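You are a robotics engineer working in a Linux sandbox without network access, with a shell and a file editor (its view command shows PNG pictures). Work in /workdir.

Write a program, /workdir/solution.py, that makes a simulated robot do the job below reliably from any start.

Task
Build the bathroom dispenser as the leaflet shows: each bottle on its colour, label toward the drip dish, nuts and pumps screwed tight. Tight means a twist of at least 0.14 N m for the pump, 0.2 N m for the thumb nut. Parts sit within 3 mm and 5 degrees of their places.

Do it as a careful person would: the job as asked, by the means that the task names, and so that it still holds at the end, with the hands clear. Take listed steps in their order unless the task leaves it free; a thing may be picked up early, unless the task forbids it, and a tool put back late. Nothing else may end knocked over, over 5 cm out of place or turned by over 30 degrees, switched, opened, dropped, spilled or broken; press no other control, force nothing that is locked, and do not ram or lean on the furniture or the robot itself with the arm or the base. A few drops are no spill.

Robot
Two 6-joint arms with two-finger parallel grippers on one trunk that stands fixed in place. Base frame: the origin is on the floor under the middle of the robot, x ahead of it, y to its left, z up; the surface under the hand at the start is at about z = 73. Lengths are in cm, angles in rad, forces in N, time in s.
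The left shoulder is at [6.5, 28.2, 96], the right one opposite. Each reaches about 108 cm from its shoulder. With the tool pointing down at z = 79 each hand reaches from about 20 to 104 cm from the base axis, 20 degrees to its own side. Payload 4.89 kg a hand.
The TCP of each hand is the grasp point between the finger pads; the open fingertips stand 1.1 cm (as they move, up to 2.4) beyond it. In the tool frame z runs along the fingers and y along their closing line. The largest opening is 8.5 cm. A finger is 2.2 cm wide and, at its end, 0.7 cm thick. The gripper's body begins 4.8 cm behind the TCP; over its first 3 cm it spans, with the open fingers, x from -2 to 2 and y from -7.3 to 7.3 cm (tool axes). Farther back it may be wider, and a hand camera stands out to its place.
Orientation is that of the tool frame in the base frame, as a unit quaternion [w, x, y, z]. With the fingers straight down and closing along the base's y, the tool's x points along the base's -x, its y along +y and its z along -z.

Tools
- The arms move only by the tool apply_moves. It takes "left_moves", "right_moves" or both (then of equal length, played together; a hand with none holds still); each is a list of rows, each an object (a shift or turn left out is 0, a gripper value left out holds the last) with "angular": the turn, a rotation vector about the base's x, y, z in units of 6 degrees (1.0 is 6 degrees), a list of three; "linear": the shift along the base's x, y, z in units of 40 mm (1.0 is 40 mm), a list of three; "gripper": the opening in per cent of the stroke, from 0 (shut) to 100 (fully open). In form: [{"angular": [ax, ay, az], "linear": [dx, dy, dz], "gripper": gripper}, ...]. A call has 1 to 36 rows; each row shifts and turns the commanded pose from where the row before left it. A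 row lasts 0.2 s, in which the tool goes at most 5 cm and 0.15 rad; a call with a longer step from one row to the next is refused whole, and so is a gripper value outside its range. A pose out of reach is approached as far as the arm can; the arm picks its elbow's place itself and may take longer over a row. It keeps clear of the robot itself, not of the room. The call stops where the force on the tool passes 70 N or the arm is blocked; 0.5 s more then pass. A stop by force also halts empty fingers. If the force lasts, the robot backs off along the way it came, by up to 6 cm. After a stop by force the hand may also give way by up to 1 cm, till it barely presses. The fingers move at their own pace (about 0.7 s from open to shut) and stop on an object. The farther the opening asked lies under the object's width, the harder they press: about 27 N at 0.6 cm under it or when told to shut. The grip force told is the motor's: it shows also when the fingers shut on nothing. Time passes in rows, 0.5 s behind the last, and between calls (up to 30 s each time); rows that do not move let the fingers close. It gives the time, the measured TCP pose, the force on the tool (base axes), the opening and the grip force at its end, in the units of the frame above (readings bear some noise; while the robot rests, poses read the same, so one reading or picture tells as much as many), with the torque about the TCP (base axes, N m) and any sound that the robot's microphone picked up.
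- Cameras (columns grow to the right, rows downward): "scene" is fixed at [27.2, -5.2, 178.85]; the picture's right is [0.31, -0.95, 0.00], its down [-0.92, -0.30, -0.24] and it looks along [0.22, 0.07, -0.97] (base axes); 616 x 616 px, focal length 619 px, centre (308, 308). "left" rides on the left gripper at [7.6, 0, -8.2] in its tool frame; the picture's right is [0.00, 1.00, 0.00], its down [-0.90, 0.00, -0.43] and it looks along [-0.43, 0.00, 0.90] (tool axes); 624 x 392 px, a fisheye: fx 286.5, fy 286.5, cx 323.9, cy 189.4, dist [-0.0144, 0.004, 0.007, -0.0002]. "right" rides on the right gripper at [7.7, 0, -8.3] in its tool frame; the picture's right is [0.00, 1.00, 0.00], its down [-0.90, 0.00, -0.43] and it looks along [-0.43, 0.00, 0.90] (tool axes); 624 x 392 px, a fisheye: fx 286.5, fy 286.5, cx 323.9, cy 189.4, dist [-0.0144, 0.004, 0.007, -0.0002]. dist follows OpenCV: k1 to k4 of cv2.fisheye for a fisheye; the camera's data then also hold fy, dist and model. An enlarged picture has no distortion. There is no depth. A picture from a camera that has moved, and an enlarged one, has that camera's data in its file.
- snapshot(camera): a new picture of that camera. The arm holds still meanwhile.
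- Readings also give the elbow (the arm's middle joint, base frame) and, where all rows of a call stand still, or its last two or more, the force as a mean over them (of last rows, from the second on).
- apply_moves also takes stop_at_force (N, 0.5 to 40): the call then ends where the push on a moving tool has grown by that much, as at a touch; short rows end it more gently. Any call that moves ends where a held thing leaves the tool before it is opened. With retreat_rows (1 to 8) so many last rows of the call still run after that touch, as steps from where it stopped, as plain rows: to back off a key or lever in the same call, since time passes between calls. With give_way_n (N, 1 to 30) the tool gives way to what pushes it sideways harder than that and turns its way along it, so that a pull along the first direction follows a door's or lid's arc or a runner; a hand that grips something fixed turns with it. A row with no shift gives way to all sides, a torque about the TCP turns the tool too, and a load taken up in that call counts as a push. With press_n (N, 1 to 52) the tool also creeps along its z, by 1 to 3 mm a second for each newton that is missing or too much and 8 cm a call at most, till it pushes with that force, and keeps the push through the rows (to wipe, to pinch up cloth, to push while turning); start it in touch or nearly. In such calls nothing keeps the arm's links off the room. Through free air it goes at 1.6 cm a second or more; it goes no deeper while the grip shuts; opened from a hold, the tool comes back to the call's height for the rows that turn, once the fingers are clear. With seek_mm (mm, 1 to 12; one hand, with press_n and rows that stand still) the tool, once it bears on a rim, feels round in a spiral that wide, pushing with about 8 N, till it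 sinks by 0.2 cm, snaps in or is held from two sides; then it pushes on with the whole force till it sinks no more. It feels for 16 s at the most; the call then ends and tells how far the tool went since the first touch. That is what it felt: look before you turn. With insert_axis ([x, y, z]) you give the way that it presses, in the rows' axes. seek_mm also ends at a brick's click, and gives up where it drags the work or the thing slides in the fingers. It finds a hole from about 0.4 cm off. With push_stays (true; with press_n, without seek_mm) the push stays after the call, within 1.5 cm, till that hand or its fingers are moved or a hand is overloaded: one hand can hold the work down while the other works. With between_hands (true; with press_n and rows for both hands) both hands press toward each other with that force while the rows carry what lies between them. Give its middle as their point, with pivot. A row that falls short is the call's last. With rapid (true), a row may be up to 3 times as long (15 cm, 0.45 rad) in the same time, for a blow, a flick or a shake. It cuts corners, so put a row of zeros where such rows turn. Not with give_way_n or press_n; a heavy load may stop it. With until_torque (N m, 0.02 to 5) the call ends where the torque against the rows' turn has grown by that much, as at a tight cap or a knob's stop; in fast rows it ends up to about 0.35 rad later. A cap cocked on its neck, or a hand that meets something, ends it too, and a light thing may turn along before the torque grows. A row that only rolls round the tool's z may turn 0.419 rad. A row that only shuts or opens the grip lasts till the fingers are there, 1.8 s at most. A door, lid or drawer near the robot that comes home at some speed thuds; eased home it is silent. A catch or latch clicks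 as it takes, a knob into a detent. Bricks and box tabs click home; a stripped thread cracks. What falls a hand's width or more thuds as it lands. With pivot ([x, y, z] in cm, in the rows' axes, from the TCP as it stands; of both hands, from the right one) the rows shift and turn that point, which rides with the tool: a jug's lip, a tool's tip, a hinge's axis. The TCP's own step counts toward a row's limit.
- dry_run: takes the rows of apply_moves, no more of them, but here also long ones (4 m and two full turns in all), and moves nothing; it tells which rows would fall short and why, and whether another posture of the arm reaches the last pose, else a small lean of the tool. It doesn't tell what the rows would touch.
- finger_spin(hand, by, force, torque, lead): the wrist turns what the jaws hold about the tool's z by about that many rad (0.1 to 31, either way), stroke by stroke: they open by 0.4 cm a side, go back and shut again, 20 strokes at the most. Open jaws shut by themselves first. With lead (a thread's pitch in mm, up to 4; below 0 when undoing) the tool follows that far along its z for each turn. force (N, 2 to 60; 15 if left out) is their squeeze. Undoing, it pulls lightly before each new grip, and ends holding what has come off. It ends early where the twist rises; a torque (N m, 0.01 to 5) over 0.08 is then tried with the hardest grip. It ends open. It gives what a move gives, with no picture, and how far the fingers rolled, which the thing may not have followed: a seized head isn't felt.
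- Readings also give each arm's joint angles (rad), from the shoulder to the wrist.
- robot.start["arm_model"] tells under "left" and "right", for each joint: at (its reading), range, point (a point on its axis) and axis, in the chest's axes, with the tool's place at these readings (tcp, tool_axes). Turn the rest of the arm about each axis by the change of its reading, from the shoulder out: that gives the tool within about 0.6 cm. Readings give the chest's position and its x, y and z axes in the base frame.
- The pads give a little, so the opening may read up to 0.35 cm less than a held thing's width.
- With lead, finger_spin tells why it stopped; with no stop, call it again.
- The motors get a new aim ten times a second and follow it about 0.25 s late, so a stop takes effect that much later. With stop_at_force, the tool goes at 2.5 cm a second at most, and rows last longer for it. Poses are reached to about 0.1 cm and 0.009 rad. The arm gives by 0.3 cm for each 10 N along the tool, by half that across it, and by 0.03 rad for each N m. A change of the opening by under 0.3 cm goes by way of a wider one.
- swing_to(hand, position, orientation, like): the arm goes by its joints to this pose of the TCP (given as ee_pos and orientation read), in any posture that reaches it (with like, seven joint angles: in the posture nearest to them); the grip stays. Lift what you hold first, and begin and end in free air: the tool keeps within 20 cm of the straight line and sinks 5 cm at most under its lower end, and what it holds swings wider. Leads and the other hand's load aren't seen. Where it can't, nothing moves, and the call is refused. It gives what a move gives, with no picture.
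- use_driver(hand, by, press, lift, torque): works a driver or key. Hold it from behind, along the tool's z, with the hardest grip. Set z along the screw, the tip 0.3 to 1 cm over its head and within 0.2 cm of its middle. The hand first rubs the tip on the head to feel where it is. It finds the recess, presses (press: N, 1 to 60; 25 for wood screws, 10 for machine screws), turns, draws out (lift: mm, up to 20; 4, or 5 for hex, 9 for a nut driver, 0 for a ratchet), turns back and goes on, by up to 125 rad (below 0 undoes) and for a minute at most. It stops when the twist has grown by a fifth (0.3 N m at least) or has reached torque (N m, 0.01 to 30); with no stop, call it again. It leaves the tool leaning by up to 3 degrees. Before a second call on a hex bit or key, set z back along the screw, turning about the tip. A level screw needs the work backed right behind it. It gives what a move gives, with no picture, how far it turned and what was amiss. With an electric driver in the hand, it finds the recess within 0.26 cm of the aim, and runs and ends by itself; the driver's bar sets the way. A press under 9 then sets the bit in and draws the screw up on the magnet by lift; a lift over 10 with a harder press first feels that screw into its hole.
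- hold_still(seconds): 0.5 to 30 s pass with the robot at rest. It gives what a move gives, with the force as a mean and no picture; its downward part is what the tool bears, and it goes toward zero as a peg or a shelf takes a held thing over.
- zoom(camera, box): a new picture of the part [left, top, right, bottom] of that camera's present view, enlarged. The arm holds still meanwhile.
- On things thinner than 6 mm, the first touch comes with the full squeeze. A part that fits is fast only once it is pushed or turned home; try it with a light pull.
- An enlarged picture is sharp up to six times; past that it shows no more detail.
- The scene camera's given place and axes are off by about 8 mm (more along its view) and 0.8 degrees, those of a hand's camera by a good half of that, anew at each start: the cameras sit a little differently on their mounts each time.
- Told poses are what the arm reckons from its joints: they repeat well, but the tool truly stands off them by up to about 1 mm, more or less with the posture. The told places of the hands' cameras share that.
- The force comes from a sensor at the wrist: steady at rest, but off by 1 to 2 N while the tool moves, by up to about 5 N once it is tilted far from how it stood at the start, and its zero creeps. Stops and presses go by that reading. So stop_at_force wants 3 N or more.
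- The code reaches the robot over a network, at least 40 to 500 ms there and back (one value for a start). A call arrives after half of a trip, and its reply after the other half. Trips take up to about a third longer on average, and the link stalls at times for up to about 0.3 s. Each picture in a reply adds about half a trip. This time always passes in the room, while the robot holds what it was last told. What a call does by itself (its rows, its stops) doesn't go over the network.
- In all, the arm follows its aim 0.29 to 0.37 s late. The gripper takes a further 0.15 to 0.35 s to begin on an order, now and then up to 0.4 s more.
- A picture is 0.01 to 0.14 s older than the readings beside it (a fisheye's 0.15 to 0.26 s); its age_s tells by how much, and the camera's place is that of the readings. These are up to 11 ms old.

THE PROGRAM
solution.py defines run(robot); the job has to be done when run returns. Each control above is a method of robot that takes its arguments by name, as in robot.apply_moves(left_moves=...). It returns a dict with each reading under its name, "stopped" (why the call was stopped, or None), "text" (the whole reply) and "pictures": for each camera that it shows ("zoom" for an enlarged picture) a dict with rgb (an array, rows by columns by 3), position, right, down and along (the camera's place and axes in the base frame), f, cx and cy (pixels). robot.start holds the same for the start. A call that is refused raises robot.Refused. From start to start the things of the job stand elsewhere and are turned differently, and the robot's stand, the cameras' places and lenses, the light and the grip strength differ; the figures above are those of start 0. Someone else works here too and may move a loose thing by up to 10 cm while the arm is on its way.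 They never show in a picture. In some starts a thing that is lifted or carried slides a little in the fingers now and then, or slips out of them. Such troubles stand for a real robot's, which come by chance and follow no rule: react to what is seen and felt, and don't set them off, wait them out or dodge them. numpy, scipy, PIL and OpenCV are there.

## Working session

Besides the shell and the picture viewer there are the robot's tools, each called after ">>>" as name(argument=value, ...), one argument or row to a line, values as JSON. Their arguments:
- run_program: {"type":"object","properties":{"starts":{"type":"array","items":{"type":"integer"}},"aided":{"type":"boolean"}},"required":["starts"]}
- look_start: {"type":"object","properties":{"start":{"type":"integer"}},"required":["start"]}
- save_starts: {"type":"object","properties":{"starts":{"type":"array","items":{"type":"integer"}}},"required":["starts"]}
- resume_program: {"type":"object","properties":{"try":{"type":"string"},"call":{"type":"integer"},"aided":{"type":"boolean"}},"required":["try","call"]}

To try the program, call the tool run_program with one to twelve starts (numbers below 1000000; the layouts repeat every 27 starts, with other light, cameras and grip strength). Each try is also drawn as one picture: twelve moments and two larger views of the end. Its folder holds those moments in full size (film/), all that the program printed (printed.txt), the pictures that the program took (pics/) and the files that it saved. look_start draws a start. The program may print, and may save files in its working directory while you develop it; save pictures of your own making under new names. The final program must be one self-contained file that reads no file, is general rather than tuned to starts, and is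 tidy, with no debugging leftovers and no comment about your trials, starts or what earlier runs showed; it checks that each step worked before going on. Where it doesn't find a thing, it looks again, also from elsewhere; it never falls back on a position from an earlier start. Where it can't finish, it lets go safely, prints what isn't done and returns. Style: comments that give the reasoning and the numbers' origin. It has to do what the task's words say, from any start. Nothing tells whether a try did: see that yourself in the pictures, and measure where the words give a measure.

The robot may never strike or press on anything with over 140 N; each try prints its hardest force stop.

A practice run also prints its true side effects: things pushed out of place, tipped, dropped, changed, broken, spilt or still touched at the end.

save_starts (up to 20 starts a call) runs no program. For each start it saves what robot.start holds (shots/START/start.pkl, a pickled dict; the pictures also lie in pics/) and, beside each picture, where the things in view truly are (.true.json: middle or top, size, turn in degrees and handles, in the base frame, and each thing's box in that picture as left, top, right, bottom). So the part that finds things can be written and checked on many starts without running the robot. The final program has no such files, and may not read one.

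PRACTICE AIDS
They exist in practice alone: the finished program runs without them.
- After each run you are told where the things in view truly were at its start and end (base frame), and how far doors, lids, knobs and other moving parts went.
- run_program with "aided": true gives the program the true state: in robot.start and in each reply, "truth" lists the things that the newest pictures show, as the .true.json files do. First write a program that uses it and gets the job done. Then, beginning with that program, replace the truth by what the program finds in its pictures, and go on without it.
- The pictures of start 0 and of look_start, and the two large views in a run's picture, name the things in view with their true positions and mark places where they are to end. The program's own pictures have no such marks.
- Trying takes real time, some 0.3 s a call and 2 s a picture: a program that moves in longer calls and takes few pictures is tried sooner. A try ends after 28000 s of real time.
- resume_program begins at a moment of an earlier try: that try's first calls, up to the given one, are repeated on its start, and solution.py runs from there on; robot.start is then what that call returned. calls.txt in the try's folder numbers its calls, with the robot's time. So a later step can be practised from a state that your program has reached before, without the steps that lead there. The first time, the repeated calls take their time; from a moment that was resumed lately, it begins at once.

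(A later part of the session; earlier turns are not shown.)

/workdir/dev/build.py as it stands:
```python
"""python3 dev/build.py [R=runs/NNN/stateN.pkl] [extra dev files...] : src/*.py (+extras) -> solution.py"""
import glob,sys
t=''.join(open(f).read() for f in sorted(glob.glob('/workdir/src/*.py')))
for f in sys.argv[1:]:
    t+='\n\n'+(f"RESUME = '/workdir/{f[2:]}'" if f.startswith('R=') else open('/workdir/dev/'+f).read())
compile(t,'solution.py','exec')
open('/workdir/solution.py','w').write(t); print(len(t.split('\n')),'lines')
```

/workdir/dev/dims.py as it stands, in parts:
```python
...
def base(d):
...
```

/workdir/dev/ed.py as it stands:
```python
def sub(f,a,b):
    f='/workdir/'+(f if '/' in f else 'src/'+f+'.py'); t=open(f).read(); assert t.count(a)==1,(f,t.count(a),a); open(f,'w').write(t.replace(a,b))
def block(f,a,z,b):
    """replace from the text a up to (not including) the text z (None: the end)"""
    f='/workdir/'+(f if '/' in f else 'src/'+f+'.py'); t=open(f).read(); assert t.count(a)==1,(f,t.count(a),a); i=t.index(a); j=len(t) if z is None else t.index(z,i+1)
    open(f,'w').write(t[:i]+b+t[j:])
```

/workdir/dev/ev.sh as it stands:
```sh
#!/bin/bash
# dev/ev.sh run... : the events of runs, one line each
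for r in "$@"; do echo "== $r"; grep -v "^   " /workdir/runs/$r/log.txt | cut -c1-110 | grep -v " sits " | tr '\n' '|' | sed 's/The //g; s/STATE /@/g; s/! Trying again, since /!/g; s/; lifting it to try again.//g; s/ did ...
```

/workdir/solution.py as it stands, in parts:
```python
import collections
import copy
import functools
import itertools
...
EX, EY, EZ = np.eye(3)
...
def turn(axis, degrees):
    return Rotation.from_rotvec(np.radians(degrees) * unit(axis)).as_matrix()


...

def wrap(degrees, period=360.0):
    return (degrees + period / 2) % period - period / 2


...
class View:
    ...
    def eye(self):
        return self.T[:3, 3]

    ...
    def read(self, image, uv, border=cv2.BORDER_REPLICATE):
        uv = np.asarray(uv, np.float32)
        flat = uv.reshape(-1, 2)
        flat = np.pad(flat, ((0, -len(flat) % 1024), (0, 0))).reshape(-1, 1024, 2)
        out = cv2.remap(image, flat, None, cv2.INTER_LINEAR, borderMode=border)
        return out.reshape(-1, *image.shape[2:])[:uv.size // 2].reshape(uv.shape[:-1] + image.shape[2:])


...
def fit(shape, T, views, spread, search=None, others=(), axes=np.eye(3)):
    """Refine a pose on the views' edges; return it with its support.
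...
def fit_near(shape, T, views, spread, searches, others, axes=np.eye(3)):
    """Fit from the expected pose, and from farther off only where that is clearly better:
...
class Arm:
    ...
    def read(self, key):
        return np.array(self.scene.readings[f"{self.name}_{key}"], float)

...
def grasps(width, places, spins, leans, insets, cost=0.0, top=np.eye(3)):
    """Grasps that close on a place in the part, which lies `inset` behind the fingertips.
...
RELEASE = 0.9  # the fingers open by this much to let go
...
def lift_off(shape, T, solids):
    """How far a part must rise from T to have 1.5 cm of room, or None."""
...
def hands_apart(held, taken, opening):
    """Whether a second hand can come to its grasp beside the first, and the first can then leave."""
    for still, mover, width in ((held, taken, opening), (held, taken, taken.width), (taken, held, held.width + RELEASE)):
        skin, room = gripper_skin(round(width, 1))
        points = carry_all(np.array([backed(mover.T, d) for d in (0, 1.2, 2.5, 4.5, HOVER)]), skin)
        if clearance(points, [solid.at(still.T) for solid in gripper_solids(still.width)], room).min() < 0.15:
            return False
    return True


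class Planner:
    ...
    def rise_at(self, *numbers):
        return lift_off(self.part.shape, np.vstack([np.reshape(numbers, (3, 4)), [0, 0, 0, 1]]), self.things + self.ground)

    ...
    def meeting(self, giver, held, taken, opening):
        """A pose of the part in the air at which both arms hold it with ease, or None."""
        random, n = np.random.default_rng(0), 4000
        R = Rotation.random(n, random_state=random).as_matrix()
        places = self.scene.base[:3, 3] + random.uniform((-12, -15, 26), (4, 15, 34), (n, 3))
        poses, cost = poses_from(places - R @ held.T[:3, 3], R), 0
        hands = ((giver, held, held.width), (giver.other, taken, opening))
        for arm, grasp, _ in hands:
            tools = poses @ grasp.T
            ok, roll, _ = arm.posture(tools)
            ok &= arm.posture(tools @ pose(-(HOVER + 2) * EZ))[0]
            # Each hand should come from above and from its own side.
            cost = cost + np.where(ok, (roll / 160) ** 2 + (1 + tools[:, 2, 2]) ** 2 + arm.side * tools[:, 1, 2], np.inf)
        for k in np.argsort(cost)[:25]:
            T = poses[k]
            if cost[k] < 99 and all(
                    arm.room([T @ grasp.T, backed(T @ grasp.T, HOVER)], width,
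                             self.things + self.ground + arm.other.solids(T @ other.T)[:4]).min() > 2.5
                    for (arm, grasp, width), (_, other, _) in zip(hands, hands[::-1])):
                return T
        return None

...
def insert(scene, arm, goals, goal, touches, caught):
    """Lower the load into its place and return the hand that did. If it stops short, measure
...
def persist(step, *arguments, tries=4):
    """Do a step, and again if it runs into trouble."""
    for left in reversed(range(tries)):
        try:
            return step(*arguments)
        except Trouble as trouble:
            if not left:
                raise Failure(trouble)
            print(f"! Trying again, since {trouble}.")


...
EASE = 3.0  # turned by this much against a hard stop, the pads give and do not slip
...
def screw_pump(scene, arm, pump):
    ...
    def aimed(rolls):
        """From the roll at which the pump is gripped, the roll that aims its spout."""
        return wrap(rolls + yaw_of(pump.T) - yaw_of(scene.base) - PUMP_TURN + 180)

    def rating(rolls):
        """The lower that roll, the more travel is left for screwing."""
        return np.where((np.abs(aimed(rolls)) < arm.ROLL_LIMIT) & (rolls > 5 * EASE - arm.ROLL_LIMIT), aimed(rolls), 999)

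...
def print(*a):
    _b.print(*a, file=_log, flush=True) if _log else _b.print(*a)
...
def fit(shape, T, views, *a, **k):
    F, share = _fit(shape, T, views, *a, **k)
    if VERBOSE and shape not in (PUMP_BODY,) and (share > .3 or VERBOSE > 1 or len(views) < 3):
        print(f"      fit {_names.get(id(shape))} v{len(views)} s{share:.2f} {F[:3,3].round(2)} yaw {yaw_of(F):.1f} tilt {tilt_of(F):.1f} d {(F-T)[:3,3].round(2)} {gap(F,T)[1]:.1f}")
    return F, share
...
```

```bash
cd /workdir && cat src/f_scene.py
```

```text
# ----------------------------------------------------------------------------
# What is on the table
# ----------------------------------------------------------------------------
Grasp = collections.namedtuple("Grasp", "T width cost")  # T: the tool in the part's frame


def grasps(width, places, spins, leans, insets, cost=0.0, top=np.eye(3)):
    """Grasps that close on a place in the part, which lies `inset` behind the fingertips.

    The fingers point down the z of the frame `top`, leaned about their closing line and spun
    about that z. Earlier places and insets are the better ones.
    """
    return [Grasp(pose(place, top @ turn(EZ, spin) @ turn(EY, lean) @ DOWN) @ pose((0, 0, inset - fingertip(width))),
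                  width, cost + 0.25 * i + 0.25 * j + abs(wrap(lean)) / 60)
            for i, place in enumerate(places) for j, inset in enumerate(insets)
            for spin in spins for lean in leans]


def edgeways(width, x, places, z):
    """Grasps of a long, flat part from either of its long sides, across its thickness."""
    return [grasp for side in (-1, 1) for grasp in grasps(
        width, [(side * x, y, z) for y in places], (-90, 90), (0, -30, 30, -60, 60), (1.2, 0.6), 1.5, turn(EY, side * 90))]


class Kind:
    """A sort of thing: its model, how many there are, and how to know and to hold it.

    `rests` has the poses over the table in which it may be found, the usual one first, each
    with the range of yaws that look different. `bounds` are those of its colour.
    """

    def __init__(self, name, shape, count, rests, bounds, holds=()):
        self.name, self.shape, self.count, self.rests = name, shape, count, rests
        self.seen = 0.5 if shape is PUMP else SEEN  # a mottled, dark floor can pass for a pump at 0.45
        self.bounds = np.array(bounds, float).T
        self.grasps = [grasp for grasp in holds if self.fits_between_fingers(grasp)]

    def fits_between_fingers(self, grasp):
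        """From 2.5 cm behind the TCP on, the fingers' inner links close in to a gap of 2.6 cm."""
        x, y, z = carry(inverse(grasp.T), self.shape.skin(0.8)).T
        return not ((z < -2.5) & (np.abs(x) < 2.0) & (np.abs(y) > 1.3)).any()

    def looks_like(self, colour):
        """False only if the colour was seen and is wrong."""
        return ~((colour < self.bounds[0]) | (colour > self.bounds[1])).any(-1)


def lying(shape, height, spin=0.0, tilt=90.0):
    R = turn(EY, tilt) @ turn(EZ, spin)
    return pose(height * EZ - (R @ shape.middle) * (1, 1, 0), R)


SEEN = 0.42  # true fits have 0.5 to 0.9 of their outline borne out, false ones under 0.35
PALE = ((-0.15, 0.15), (-0.3, 0.2), (-0.6, 0.6))
BRASS = ((-0.05, 0.5), (-1.0, -0.1), (-1.0, 0.6))
WOOD = ((0.03, 0.7), (-0.8, 0.1), (-1.3, 0.3))
BLACK = ((-0.2, 0.2), (-0.3, 0.35), (-2.5, -0.4))
ANY_COLOUR = ((-2, 2), (-2, 2), (-1.2, 1))
KINDS = {kind.name: kind for kind in (
    Kind("leaflet", LEAFLET, 1, [(pose(), (-30, 30))], PALE),
    Kind("rack", RACK, 1, [(pose(), (0, 180))], WOOD),
    Kind("bar", BAR, 1, [(upright(0, 0, STAND_HEIGHT), (-90, 90)), (pose(), (-90, 90))], BRASS,
         grasps(4.2, [(0, y, 0.4) for y in (0, 1.5, -1.5, 3, -3)], (-90, 90), (0, -10, 10), (0.7, 0.25))
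         + grasps(4.2, [(0, y, 0.4) for y in (0, 5, -5, 9, -9)], (-90, 90), range(-75, 76, 25), (0.7, 0.25), 2.0)
         + [grasp for roll in (-12, 12, -24, 24) for grasp in grasps(  # for a bar that leans on something
             4.2, [(0, y, 0.4) for y in (0, 3, -3, 6, -6, 11.5, -11.5)], (-90, 90), (0, -20, 20), (1.0, 0.8),
             1.5 + abs(roll) / 24, turn(EY, roll))]
         + edgeways(BAR_THICKNESS, 1.3, (3, -3, 9, -9), 0.4)),
    Kind("bottle", BOTTLE, 3, [(pose(), (0, 90)), (lying(BOTTLE, 2.3), (0, 360))], ANY_COLOUR,
         grasps(4.6, [(0, 0, 9.2), (0, 0, 8.0)], range(0, 360, 90), range(-60, 61, 15), (1.5,))
         + grasps(4.6, [(0, 0, z) for z in (5, 2.5, 8)], range(0, 360, 90), range(-135, 136, 15), (1.0,), 2.0)
         + grasps(2.4, [(0, 0, 11.6)], range(0, 360, 15), (0, -15, 15, -45, 45, -90, 90), (0.9,), 2.0)),
    Kind("sleeve", SLEEVE, 2,
         [(upright(0, 0, BOARD_HEIGHT), (0, 0)), (lying(SLEEVE, 0.875), (0, 180)), (pose(), (0, 0))], WOOD,
         grasps(1.75, [(0, 0, 9.0)], range(0, 360, 15), (0, -20, 20, -45, 45, -60, 60), (1.5, 0.4, -0.1))
         + grasps(1.75, [(0, 0, 4), (0, 0, 1.5)], range(0, 360, 15), (-120, -90, -60, 60, 90, 120), (0.6, 0.2), 1.0)),
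    Kind("dish", DISH, 1,
         [(pose(), (0, 180)), (lying(DISH, 1.8), (0, 360)), (lying(DISH, 1.8, tilt=180), (0, 180))], PALE,
         grasps(3.6, [(0, y, 1.4) for y in (0, 1.5, -1.5, 3, -3, 4.5, -4.5, 6, -6)], (-90, 90),
                (0, -12, 12, -25, 25), (0.5, 0.2, -0.1))
         + grasps(3.6, [(0, y, 0.9) for y in (3, -3, 6, -6, 0)], (-90, 90), range(-180, 180, 20), (0.5, 0.0), 2.0)
         + edgeways(1.8, 1.5, (3, -3, 6, -6, 0), 0.9)),
    Kind("pump", PUMP, 3, [(lying(PUMP, 1.7, spin, 97), (0, 360)) for spin in (90, -90, 135, -135, 180)], BLACK,
         grasps(PUMP_WIDTH, [(0, 0, 0.95), (0, 0, 1.2)], range(0, 360, 6), (0, *range(-155, 156, 10)), (0.85, 0.6))
         + grasps(0.52, np.outer((-2.5, -4, -5.5), EZ), range(0, 360, 12), range(60, 121, 15), (0.6, 0.3), 1.5)),
    Kind("nut", NUT, 2,
         [(pose(), (0, 0)), (lying(NUT, 1.32), (0, 360)), (lying(NUT, 1.74, tilt=180), (0, 0))], BRASS,
         grasps(NUT_WIDTH, [(0, 0, 0.75)], range(0, 360, 15), (0, -10, 10, -20, 20, -32, 32, *range(45, 316, 15)),
                (0.5, 0.25, 0.0, -0.25))))}

PRINTED = 0.014  # a label's print gives evidence of 0.02 to 0.05, a blank side about 0.004
BLANKET = 18.0  # what has not been looked at is taken to be this tall


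class Part:
    def __init__(self, kind, T, views):
        self.kind, self.shape, self.T, self.views = kind, kind.shape, T, views
        self.in_hand = self.width = None  # its pose in the tool frame, and the grip's width
        self.placed = False
        self.pocket = None  # for a bottle: the pocket of its colour
        self.sure = False  # whether its attitude is beyond doubt
        self.labelled = False  # for a bottle: whether its label has been found

    @property
    def solids(self):
        return self.shape.at(self.T)

    @property
    def middle(self):
        return carry(self.T, self.shape.middle)

    @property
    def hold(self):
        return Grasp(inverse(self.in_hand), self.width, 0)


class Scene:
    """The robot's picture of the table, and the ways to bring it up to date."""

    # The area that is searched, round the base: as far as the table and the arms allow.
    LOW, HIGH = np.array([-26, -54, 0]), np.array([34, 50, 0])

    def __init__(self, robot):
        self.robot, self.readings = robot, robot.start
        self.table = 73.0  # as the robot's description says; calibration refines it
        self.base = self.pocket_colours = self.bare = None
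        self.parts, self.fixtures, self.hints, self.views = [], [], [], []
        self.first_views, self.first_places = [], []
        self.seat = None  # the place that is to be filled next
        self.misses = []  # tool poses at which the fingers failed to take hold
        self.doubted = []  # places of parts that no grasp suited
        self.searching, self.left_for_later = False, 0
        self.unseen = [box((25, 150), (-200, 200), (0, self.table + BLANKET))]
        self.arms = left, right = Arm(self, "left"), Arm(self, "right")
        left.other, right.other = right, left

    def things(self, *without):
        solids = [] if self.base is None else BASE.at(self.base)
        return solids + self.fixtures + [solid for part in self.parts for solid in part.solids
                                         if part not in without and part.in_hand is None]

    def ground(self):
        # While a part is sought, it may stand anywhere: a bottle on the base is 15 cm tall.
        return [box((20, 150), (-200, 200), (0, self.table + 15 * self.searching)), *self.unseen]

    def loose(self, kind=None):
        return [part for part in self.parts
                if part.kind.grasps and not part.placed and kind in (None, part.kind)]

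    # -- getting started --
    def find_base(self):
        for arm in self.arms:
            arm.straight(raised(arm.tool, max(self.table + 38 - arm.tool[2, 3], 0.1)), 4.0, opening=FULL_OPENING)
        for x, y in ((62, 10), (72, 0), (52, 25), (75, 25)):
            for arm in self.arms:
                target = np.array([x, arm.side * y, self.table])
                arm.other.park()
                try:
                    arm.travel(arm.viewpoint(target, 50, -15 * arm.side, 72))
                except Trouble:
                    continue
                view = arm.shoot()
                guesses = Overhead([view], target - 30, target + 30).candidates(
                    BASE, upright(0, 0, self.table), (-45, 45), [], 3)
                # The camera may sit over 1 cm off along its view, hence the search in height.
                T, share = max((fit(BASE, T, [view], (0, 0, 2, 1, 1, 1), (0, 0, 1.5, 0.4, 0.4, 1.5))
                                for T in guesses), key=lambda found: found[1], default=(None, 0))
                if share > 0.52:  # a fit that is one pocket off gets up to 0.5
                    self.base = shifted(T, (self.table - T[2, 3]) * EZ)
                    return
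        raise Trouble("the base is nowhere to be seen")

    def tour(self, arm, stops):
        """A wide picture from each stop: (place relative to the base, distance, azimuth, elevation)."""
        views = []
        for place, distance, azimuth, elevation in stops:
            # Out of reach from straight above, a place is seen at a slant.
            for slant in (0, 10, 20, 30):
                T = arm.viewpoint(self.base[:3, 3] + place, distance + 0.2 * slant, azimuth, elevation - slant)
                if arm.route(arm.tool, T, FULL_OPENING):
                    arm.travel(T, FULL_OPENING, exact=False)
                    views.append(arm.shoot())
                    break
        return views

    def sweep(self, arm, turned=0):
        """Views that cover the arm's half of the table, each spot from several sides."""
        return self.tour(arm, [((x, arm.side * y, 0), 42, -arm.side * turned, 66 if turned else 84)
                               for x, y in ((-5, 15), (17, 15), (17, 37), (6, 45), (-5, 37))])

    def survey(self):
        self.find_base()
        close, wide = [], []
        # Yaw parts the camera's sideways error from the base's place, and slant its error along the view.
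        for arm in sorted(self.arms, key=lambda arm: abs(arm.tool[1, 3])):
            arm.other.park()
            close += self.tour(arm, [((0, 0, 4), distance, -arm.side * azimuth, elevation)
                                     for distance, azimuth, elevation in
                                     ((36, 90, 65), (42, 40, 50), (38, 0, 85), (36, -60, 70), (40, -100, 80))])
            wide += self.sweep(arm)
            tones = np.vstack([view.tone[::8, ::8].reshape(-1, 3) for view in close + wide if view.arm is arm])
            arm.grey = np.median(tones[tones[:, 1] > np.median(tones[:, 1])], axis=0)  # the paler half is table
        # The wide views show the base off their middle, which parts its yaw from the camera's roll.
        self.base = calibrate(self.base, close + wide, self.arms)
        self.table = self.base[2, 3]
        self.pocket_colours = [colour_at(carry(self.base, grid(ROW_X + span(1.5, 0.5), y + span(1.5, 0.5), [PLATE])),
                                         close, BASE.at(self.base)) for y in POCKET_Y]
        low, high = self.base[:3, 3] + self.LOW, self.base[:3, 3] + self.HIGH
        self.views = self.first_views = close + wide
        overhead = self.update(self.views, low, high)
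        self.first_places = [(part.kind, part.T) for part in self.loose()]
        self.unseen = [box((25, 150), y, (0, self.table + BLANKET)) for y in ((-200, low[1] - 4), (high[1] + 6, 200))]
        # The holders stay when the parts are taken off them.
        sleeves = [part.T[:3, 3] for part in self.loose(KINDS["sleeve"]) if tilt_of(part.T) < 10]
        if len(sleeves) == 2:
            board = upright(*np.mean(sleeves, axis=0), heading(sleeves[1] - sleeves[0]))
            self.fixtures += [solid.at(board) for solid in BOARD]
        for part in self.loose(KINDS["bar"]):
            if part.T[2, 3] > self.table + STAND_HEIGHT / 2:
                self.fixtures += [solid.at(part.T) for solid in STAND]
        places, bare = overhead.bare_places(self.table, self.things())
        self.bare = places[bare]
        # The next workplace begins in the area's left margin; its things are up to 12 cm tall.
        self.unseen += [box((x - 1.5, x + 1.5), (y - 1.5, y + 1.5), (0, z + 13))
                        for x, y, z in places[~bare] if y > high[1] - 5]

    # -- keeping up to date --
    def refit(self, part, views):
        """Check a resting part against new views; True if it is still there, None if they can't tell."""
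        others = self.things(part)
        views = best_views(part.shape, part.T, views, others)
        shown = sum(len(outline(part.shape, part.T, view, others)[0]) for view in views)
        if shown < 0.2 * len(part.shape.edges):
            return None
        tip = 1.5 if part.kind.name == "pump" else 0
        T, share = fit_near(part.shape, part.T, views, (tip, tip, 2, 0.12, 0.12, 0.05), [(0, 0, 0, 0.5, 0.5, 0)], others)
        if share < SEEN or not part.kind.looks_like(colour_of(part.shape, T, views, others)):
            return False
        # It rests as high as before; the rest is the camera's error.
        part.T = raised(T, part.T[2, 3] - T[2, 3])
        return True

    def check(self, views):
        """Forget the loose parts that are no longer where they were; tell whether there were any."""
        gone = [part for part in self.loose() if part.in_hand is None and self.refit(part, views) is False]
        for part in gone:
            self.forget(part)
        return bool(gone)

    def forget(self, part):
        self.parts.remove(part)
        self.hints.insert(0, (part.kind, part.middle))

    def doubt(self, part):
        """Seek anew a part that no grasp suits. If it is found there again, it counts as a strange thing."""
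        if any(np.linalg.norm(part.middle - place) < 3 for place in self.doubted):
            self.fixtures += part.solids
        self.doubted.append(part.middle)
        self.forget(part)

    def missing(self, kind):
        return kind.count - sum(part.kind is kind for part in self.parts)

    def bears(self, shape, T):
        """Whether a part at this pose rests on something, and is not sunk into it."""
        solids = self.things() + [box((20, 150), (-200, 200), (0, self.table))]
        # The models have no holes, so necks, posts and pegs seem to sink in a little.
        return (clearance(carry(T, shape.skin(0.6))[None], solids)[0] < 0.8
                and (depths(shape, T, solids) < -0.3).mean() < 0.12)

    def admit(self, kind, T, share, views):
        """Take a fitted candidate as a part if it has the colour and is in nothing else's place."""
        others = self.things()
        shown = sum(len(outline(kind.shape, T, view, others)[0]) for view in views)
        if share < kind.seen or self.missing(kind) <= 0 or shown < 0.4 * len(kind.shape.edges):
            return
        colour = colour_of(kind.shape, T, views, others)
        if np.isnan(colour).any() or not kind.looks_like(colour) or overlaps(kind.shape, T, others):
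            return
        if self.bare is not None and not self.bears(kind.shape, T):
            return
        part = Part(kind, T, self.views)
        # At the outset all but the pumps stand the right way up; what turns up later may have fallen.
        part.sure = self.bare is None and kind.name != "pump" and tilt_of(T) < 1
        if kind.name == "bottle":
            # With its shaded sides and its label a bottle shows 0.7 of its pocket's tint.
            part.pocket = int(np.argmin([np.linalg.norm((colour - 0.7 * c)[:2]) for c in self.pocket_colours]))
            if any(other.pocket == part.pocket for other in self.parts):
                return
        self.parts.append(part)

    def update(self, views, low, high, kinds=KINDS.values()):
        """Look for all that is missing in an area, the large things first: they hide the small."""
        overhead = Overhead(views, low, high)
        # At the outset the usual poses go first; later on all compete.
        for rests in (slice(1), slice(1, None)) if self.bare is None else (slice(None),):
            for kind in kinds:
                if self.missing(kind) and kind.shape is not PUMP:
                    self.choose(kind, self.resting(kind, kind.rests[rests], overhead))
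                elif self.missing(kind) and not rests.start:
                    self.seek_pumps(overhead)
        return overhead

    def resting(self, kind, rests, overhead):
        """Fitted candidates in the kind's resting poses, each with its support and its views."""
        others, found = self.things(), []
        for rest, yaws in rests:
            for T in overhead.candidates(kind.shape, raised(rest, self.table), yaws, others, kind.count + 3):
                views = best_views(kind.shape, T, overhead.views, others)
                found.append((*fit(kind.shape, T, views, (0, 0, 3, 0.3, 0.3, 0.05), (0, 0, 1.5, 0.25, 0.25, 0), others), views))
        return found

    def choose(self, kind, found):
        others = self.things()
        for T, share, views in sorted(found, key=lambda f: -merit(kind.shape, f[0], f[2], others)):
            self.admit(kind, T, share, views)

    def seek_moved(self, kind, pairs, low, high):
        """Look for a kind in any pose, in what has changed between pairs of pictures."""
        # It may also have come back to where it was.
        places = [solid for other, T in self.first_places if other is kind for solid in kind.shape.at(T)]
        changes = [new.changes_since(old, self.table, places) for new, old in pairs]
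        others = self.things()
        search = FallSearch(kind, changes, low, high, self.parts, others, self.table)
        found = self.resting(kind, kind.rests, search)
        for T in search.guesses(6) + ([self.seat.T] if self.seat and self.seat.kind is kind else []):
            views = best_views(kind.shape, T, changes, others)
            found.append((*fit_fallen(kind.shape, T, views, others), views))
        self.choose(kind, found)

    def seek_pumps(self, overhead):
        kind = KINDS["pump"]
        guesses, fits = PumpSearch(overhead, self.table).guesses(self.things()), 0
        # A pump that stands on the rack shows no tube, but its round head.
        on_rack = overhead.candidates(PUMP_BODY, upright(0, 0, self.table + RACK_HEIGHT), (0, 0), self.things(), 15)
        on_rack = [T for T in on_rack if clearance(T[None, None, :3, 3], self.things())[0] < 2.3][:5]
        for T, rating in sorted(guesses + [(T, 0.2) for T in on_rack], key=lambda guess: -guess[1]):
            others = self.things()
            if not self.missing(kind) or rating < 0.03 or fits == 14:
                break
            if clearance(carry(T, [[0.9 * EZ]]), others)[0] < 0.6:
                continue
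            views, fits = best_views(PUMP, T, overhead.views, others), fits + 1
            T, share = fit_pump(T, views, others)
            # A true pump rests on something and has a black collar.
            if self.bears(PUMP, T) and kind.looks_like(colour_of(PUMP, T, views, others)):
                if share > kind.seen and len(views) > 1:
                    self.admit(kind, T, share, views)
                elif share > 0.3:
                    self.hints.append((kind, T[:3, 3]))

    def look_round(self, points, radius, count=3, distance=30.0, without=(), along=None):
        """Views of some points, by the arm that is nearer: from directions well apart, or along one."""
        target, views = points.mean(0), []
        things = self.things(*without)
        arms = sorted(self.arms, key=lambda arm: (arm.load is not None, -arm.side * (target[1] - self.base[1, 3])))
        for arm in arms:
            arm.other.park()
            while len(views) < count:
                facing = heading(-arm.tool[:3, 0])
                options = [arm.viewpoint(target, distance + extra, azimuth, elevation, face)
                           for azimuth in range(0, 360, 45) for elevation in (78, 60, 45)
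                           for face in (facing, 0, -60 * arm.side) for extra in (0, 8)]
                scored = []
                for T in itertools.compress(options, arm.posture(options)[0]):
                    eye = (T @ arm.camera)[:3, 3]
                    hidden = np.any([solid.hides(eye, points, 0.1) for solid in things], axis=0).mean()
                    apart = min([angle_between(eye - target, view.eye - target) for view in views] + [40])
                    if along is not None:
                        apart = 90 - 2 * angle_between(target - eye, along)
                    scored.append((3 * hidden - apart / 40 + np.dot(gap(arm.tool, T), (0.006, 0.004)), T))
                scored.sort(key=lambda option: option[0])
                T = next((T for _, T in scored[:40] if arm.route(arm.tool, T, FULL_OPENING)), None)
                if T is None:
                    break
                arm.travel(T, FULL_OPENING if arm.load is None else None, exact=False)
                views.append(arm.shoot(target, radius))
            if len(views) >= count:
                break
        return views

    def watch(self, arm, part, T):
        """Views of a part in or under a hand, by that hand and from the other's parking place.

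        Told poses are off by 1 mm and more, so each view is set right on what has been built.
        """
        arm.other.park()
        built = joined((BASE, self.base), *[(p.shape, p.T) for p in self.parts if p.placed and p is not part])
        others = [solid for p in self.loose() if p is not part for solid in p.solids] + self.fixtures + part.shape.at(T)
        middle, views = carry(T, part.shape.middle), []
        for camera in (arm, arm.other):
            view = camera.shoot(middle, max(part.shape.radius + 2, 9))
            if len(outline(built, np.eye(4), view, others)[0]) > 150:
                shift, share = fit(built, np.eye(4), [view], (0, 0, 0, 0.1, 0.1, 0.1), (0, 0, 0, 0.15, 0.15, 0.15), others)
                view.told = shifted(view.told, -shift[:3, 3] * (share > SEEN))
            views.append(view)
        return views

    def revisit(self, earlier, low, high):
        """Take some of the first pictures again, and look in them for what is missing."""
        pairs = []
        for old in sorted(earlier, key=self.first_views.index):
            arm = old.arm
            arm.other.park()
            if arm.route(arm.tool, old.tool, FULL_OPENING):
                arm.travel(old.tool, FULL_OPENING, exact=False)
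                if np.less(gap(arm.tool, old.tool), (0.5, 1.5)).all():
                    pairs.append((arm.shoot(), old))
        self.views = [new for new, _ in pairs]
        self.check(self.views)
        for kind in KINDS.values():
            if kind.shape is PUMP and self.missing(kind) and pairs:
                self.seek_pumps(Overhead(self.views, low, high))
            if kind.grasps and self.missing(kind) and pairs:
                self.seek_moved(kind, pairs, low, high)

    def has_moved(self, kind):
        """Whether all of a kind were in the first pictures, so that one that is missing has moved."""
        return sum(other is kind for other, _ in self.first_places) == kind.count

    def search_near(self, kind, place):
        # Someone may have moved a thing by 10 cm, and a dropped one rolls.
        place, chosen = np.r_[place[:2], max(place[2], self.table + 3)], []
        points = place + grid(span(12, 4), span(12, 4), [0])
        for _ in range(5):
            chosen.append(max((view for view in self.first_views if view not in chosen), key=lambda view: (
                view.sees(points, self.things()).mean() + 0.2 * all(view.arm is other.arm for other in chosen)
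                + min([angle_between(view.eye - place, other.eye - place) for other in chosen] + [25]) / 80)))
        if any(other is kind for other, _ in self.first_places):
            self.revisit(chosen, place - 24, place + 24)
        if self.missing(kind) and (kind.shape is PUMP or not self.has_moved(kind)):
            self.views = self.look_round(place[None], 22, 4, 36)
            self.check(self.views)
            self.update(self.views, place - 20, place + 20, [kind])

    def search_everywhere(self, turned):
        low, high = self.base[:3, 3] + self.LOW, self.base[:3, 3] + self.HIGH
        if turned:
            self.views = []
            for arm in self.arms:
                arm.other.park()
                self.views += self.sweep(arm, turned) + self.tour(arm, [((2, 0, 0), 40, 0, 75)])
            self.check(self.views)
            self.update(self.views, low, high)
        elif any(self.missing(kind) and self.has_moved(kind) for kind in KINDS.values()):
            self.revisit(self.first_views, low, high)

    def search(self, found):
        """Seek whatever is missing, as it may be in the way: where it was last or was half seen,
        then everywhere, as at first and from new sides. `found` tells whether what is needed now is there."""
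        for turned in (0, 40, -40, None):
            for _ in range(4):
                self.hints = [hint for hint in self.hints if self.missing(hint[0])]
                if self.hints:
                    self.search_near(*self.hints.pop(0))
            self.hints = []
            # What these searches did not show may lie under something, and is left for later.
            lacking = sum(self.missing(kind) for kind in KINDS.values())
            if turned is None or (found() and lacking <= self.left_for_later):
                self.left_for_later = lacking
                return
            self.search_everywhere(turned)

    def find(self, kind, pocket=None):
        """The loose parts of a kind."""
        def wanted():
            return [part for part in self.loose(kind) if part.pocket == pocket]

        self.searching = True
        try:
            self.search(wanted)
        finally:
            self.searching = False
        if not wanted():
            raise Failure(f"no {kind.name} is to be found")
        return wanted()

    def inspect(self, part):
        """Make sure of what the grasp depends on: the attitude, and a bottle's label."""
        if not part.sure:
            points = carry(part.T, np.outer((0.9, 3.8, -3), EZ) if part.shape is PUMP else part.shape.skin(4.0))
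            views = self.look_round(points, min(part.shape.radius + 3, 14), without=[part])
            T, share = fit_fallen(part.shape, part.T, views, self.things(part))
            if share < part.kind.seen:
                self.forget(part)
                raise Trouble(f"the {part.kind.name} is not where it seemed to be")
            part.T, part.views, part.sure = T, part.views + views, True
        if part.shape is BOTTLE and not part.labelled:
            self.read_label(part)

    def read_label(self, part):
        """Turn the bottle's frame so that its label is on -x. Sides that cannot be seen are guessed at."""
        others = self.things(part)
        evidence = label_evidence(part.T, part.views, others)
        for side in range(4):
            if (evidence > PRINTED).sum() == 1 or (evidence < PRINTED).sum() == 3:
                break
            face = part.T @ upright(0, 0, 0, 90 * side)
            if not evidence[side] < PRINTED and face[2, 0] < 0.5:
                views = self.look_round(carry(face, grid([-2.5], (-1.5, 1.5), (3, 8))), 8, 1, along=face[:3, 0])
                if self.refit(part, views) is False:
                    self.forget(part)
                    raise Trouble("the bottle is not where it was")
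                part.views = part.views + views
                evidence = label_evidence(part.T, part.views, others)
        part.T = part.T @ upright(0, 0, 0, 90 * np.nan_to_num(evidence, nan=PRINTED).argmax())
        part.labelled = True
```

```bash
cd /workdir && cat > /tmp/t1.py <<'EOF'
import sys; sys.path.insert(0,'dev')
from ed import *
sub('a_geometry','import collections\nimport copy\n','''"""Builds the bathroom dispenser in the leaflet's order: dish, bottles, sleeves, bar, nuts, pumps.

Every thing is found by fitting the edges of its model to enlarged pictures of the hand cameras,
which are first calibrated on the dispenser's base. For each part a grasp is searched that works
both where the part lies and where it is to go. Its hold is measured in the fingers, it is lowered
under a force stop, and its seat is checked in pictures, a thread by its torque. A part that is
moved, slips or falls is sought again.
"""
import collections
import copy
''')
sub('a_geometry','''def wrap(degrees, period=360.0):
    return (degrees + period / 2) % period - period / 2''','''def wrap(degrees):
    return (degrees + 180) % 360 - 180''')
sub('h_steps','print(f"! Trying again','print(f"Trying again')
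sub('f_scene','''    return [grasp for side in (-1, 1) for grasp in grasps(
        width, [(side * x, y, z) for y in places], (-90, 90), (0, -30, 30, -60, 60), (1.2, 0.6), 1.5, turn(EY, side * 90))]''',
'''    return [grasp for side in (-1, 1)
            for grasp in grasps(width, [(side * x, y, z) for y in places], (-90, 90), (0, -30, 30, -60, 60),
                                (1.2, 0.6), 1.5, turn(EY, side * 90))]''')
sub('f_scene','''        T, share = fit_near(part.shape, part.T, views, (tip, tip, 2, 0.12, 0.12, 0.05), [(0, 0, 0, 0.5, 0.5, 0)], others)''',
'''        T, share = fit_near(part.shape, part.T, views, (tip, tip, 2, 0.12, 0.12, 0.05),
                            [(0, 0, 0, 0.5, 0.5, 0)], others)''')
sub('f_scene','''                found.append((*fit(kind.shape, T, views, (0, 0, 3, 0.3, 0.3, 0.05), (0, 0, 1.5, 0.25, 0.25, 0), others), views))''',
'''                T, share = fit(kind.shape, T, views, (0, 0, 3, 0.3, 0.3, 0.05), (0, 0, 1.5, 0.25, 0.25, 0), others)
                found.append((T, share, views))''')
sub('f_scene','''                shift, share = fit(built, np.eye(4), [view], (0, 0, 0, 0.1, 0.1, 0.1), (0, 0, 0, 0.15, 0.15, 0.15), others)''',
'''                shift, share = fit(built, np.eye(4), [view], (0, 0, 0, 0.1, 0.1, 0.1),
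                                   (0, 0, 0, 0.15, 0.15, 0.15), others)''')
sub('g_plan','''    for still, mover, width in ((held, taken, opening), (held, taken, taken.width), (taken, held, held.width + RELEASE)):''',
'''    moves = ((held, taken, opening), (held, taken, taken.width), (taken, held, held.width + RELEASE))
    for still, mover, width in moves:''')
sub('g_plan','''        return lift_off(self.part.shape, np.vstack([np.reshape(numbers, (3, 4)), [0, 0, 0, 1]]), self.things + self.ground)''',
'''        T = np.vstack([np.reshape(numbers, (3, 4)), [0, 0, 0, 1]])
        return lift_off(self.part.shape, T, self.things + self.ground)''')
sub('g_plan','''            cost = cost + np.where(ok, (roll / 160) ** 2 + (1 + tools[:, 2, 2]) ** 2 + arm.side * tools[:, 1, 2], np.inf)''',
'''            strain = (roll / 160) ** 2 + (1 + tools[:, 2, 2]) ** 2 + arm.side * tools[:, 1, 2]
            cost = cost + np.where(ok, strain, np.inf)''')
sub('i_screw','''        return np.where((np.abs(aimed(rolls)) < arm.ROLL_LIMIT) & (rolls > 5 * EASE - arm.ROLL_LIMIT), aimed(rolls), 999)''',
'''        usable = (np.abs(aimed(rolls)) < arm.ROLL_LIMIT) & (rolls > 5 * EASE - arm.ROLL_LIMIT)
        return np.where(usable, aimed(rolls), 999)''')
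EOF
python3 /tmp/t1.py && python3 dev/build.py && awk 'length>120{print FILENAME": "FNR}' solution.py; grep -n "wrap(" solution.py; python3 -m pyflakes solution.py 2>&1 | head; python3 - <<'EOF'
import re,ast
t=open('/workdir/solution.py').read()
tree=ast.parse(t)
names=set()
for n in ast.walk(tree):
    if isinstance(n,(ast.FunctionDef,ast.ClassDef)): names.add(n.name)
    if isinstance(n,ast.Attribute) and isinstance(n.ctx,ast.Store): names.add(n.attr)
for n in tree.body:
    if isinstance(n,ast.Assign):
        for x in ast.walk(n.targets[0]):
            if isinstance(x,ast.Name): names.add(x.id)
for n in sorted(names):
    if len(re.findall(r'\b'+n+r'\b',t))<2: print('unused',n)
EOF
sed -i 's/s\/! Trying again, since \/!\/g/s\/Trying again, since \/!\/g/' dev/ev.sh; cat dev/ev.sh | tail -1; df -h /workdir | tail -1; du -sh runs
```

```text
2668 lines
45:def wrap(degrees):
1332:                  width, cost + 0.25 * i + 0.25 * j + abs(wrap(lean)) / 60)
2576:        return wrap(rolls + yaw_of(pump.T) - yaw_of(scene.base) - PUMP_TURN + 180)
python3.13: No module named pyflakes
unused run
for r in "$@"; do echo "== $r"; grep -v "^   " /workdir/runs/$r/log.txt | cut -c1-110 | grep -v " sits " | tr '\n' '|' | sed 's/The //g; s/STATE /@/g; s/Trying again, since /!/g; s/; lifting it to try again.//g; s/ did not go home//g; s/ degrees//g; s/ N m//g; s/ holds//g'; echo; done
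/dev/vda        252G   12G   70G  15% /
9.0G	runs
```

```bash
cd /workdir && python3 dev/build.py wrap.py && cp solution.py /tmp/sol031.py && rm -rf /tmp/src031 && cp -r src /tmp/src031
```

```text
2784 lines
```

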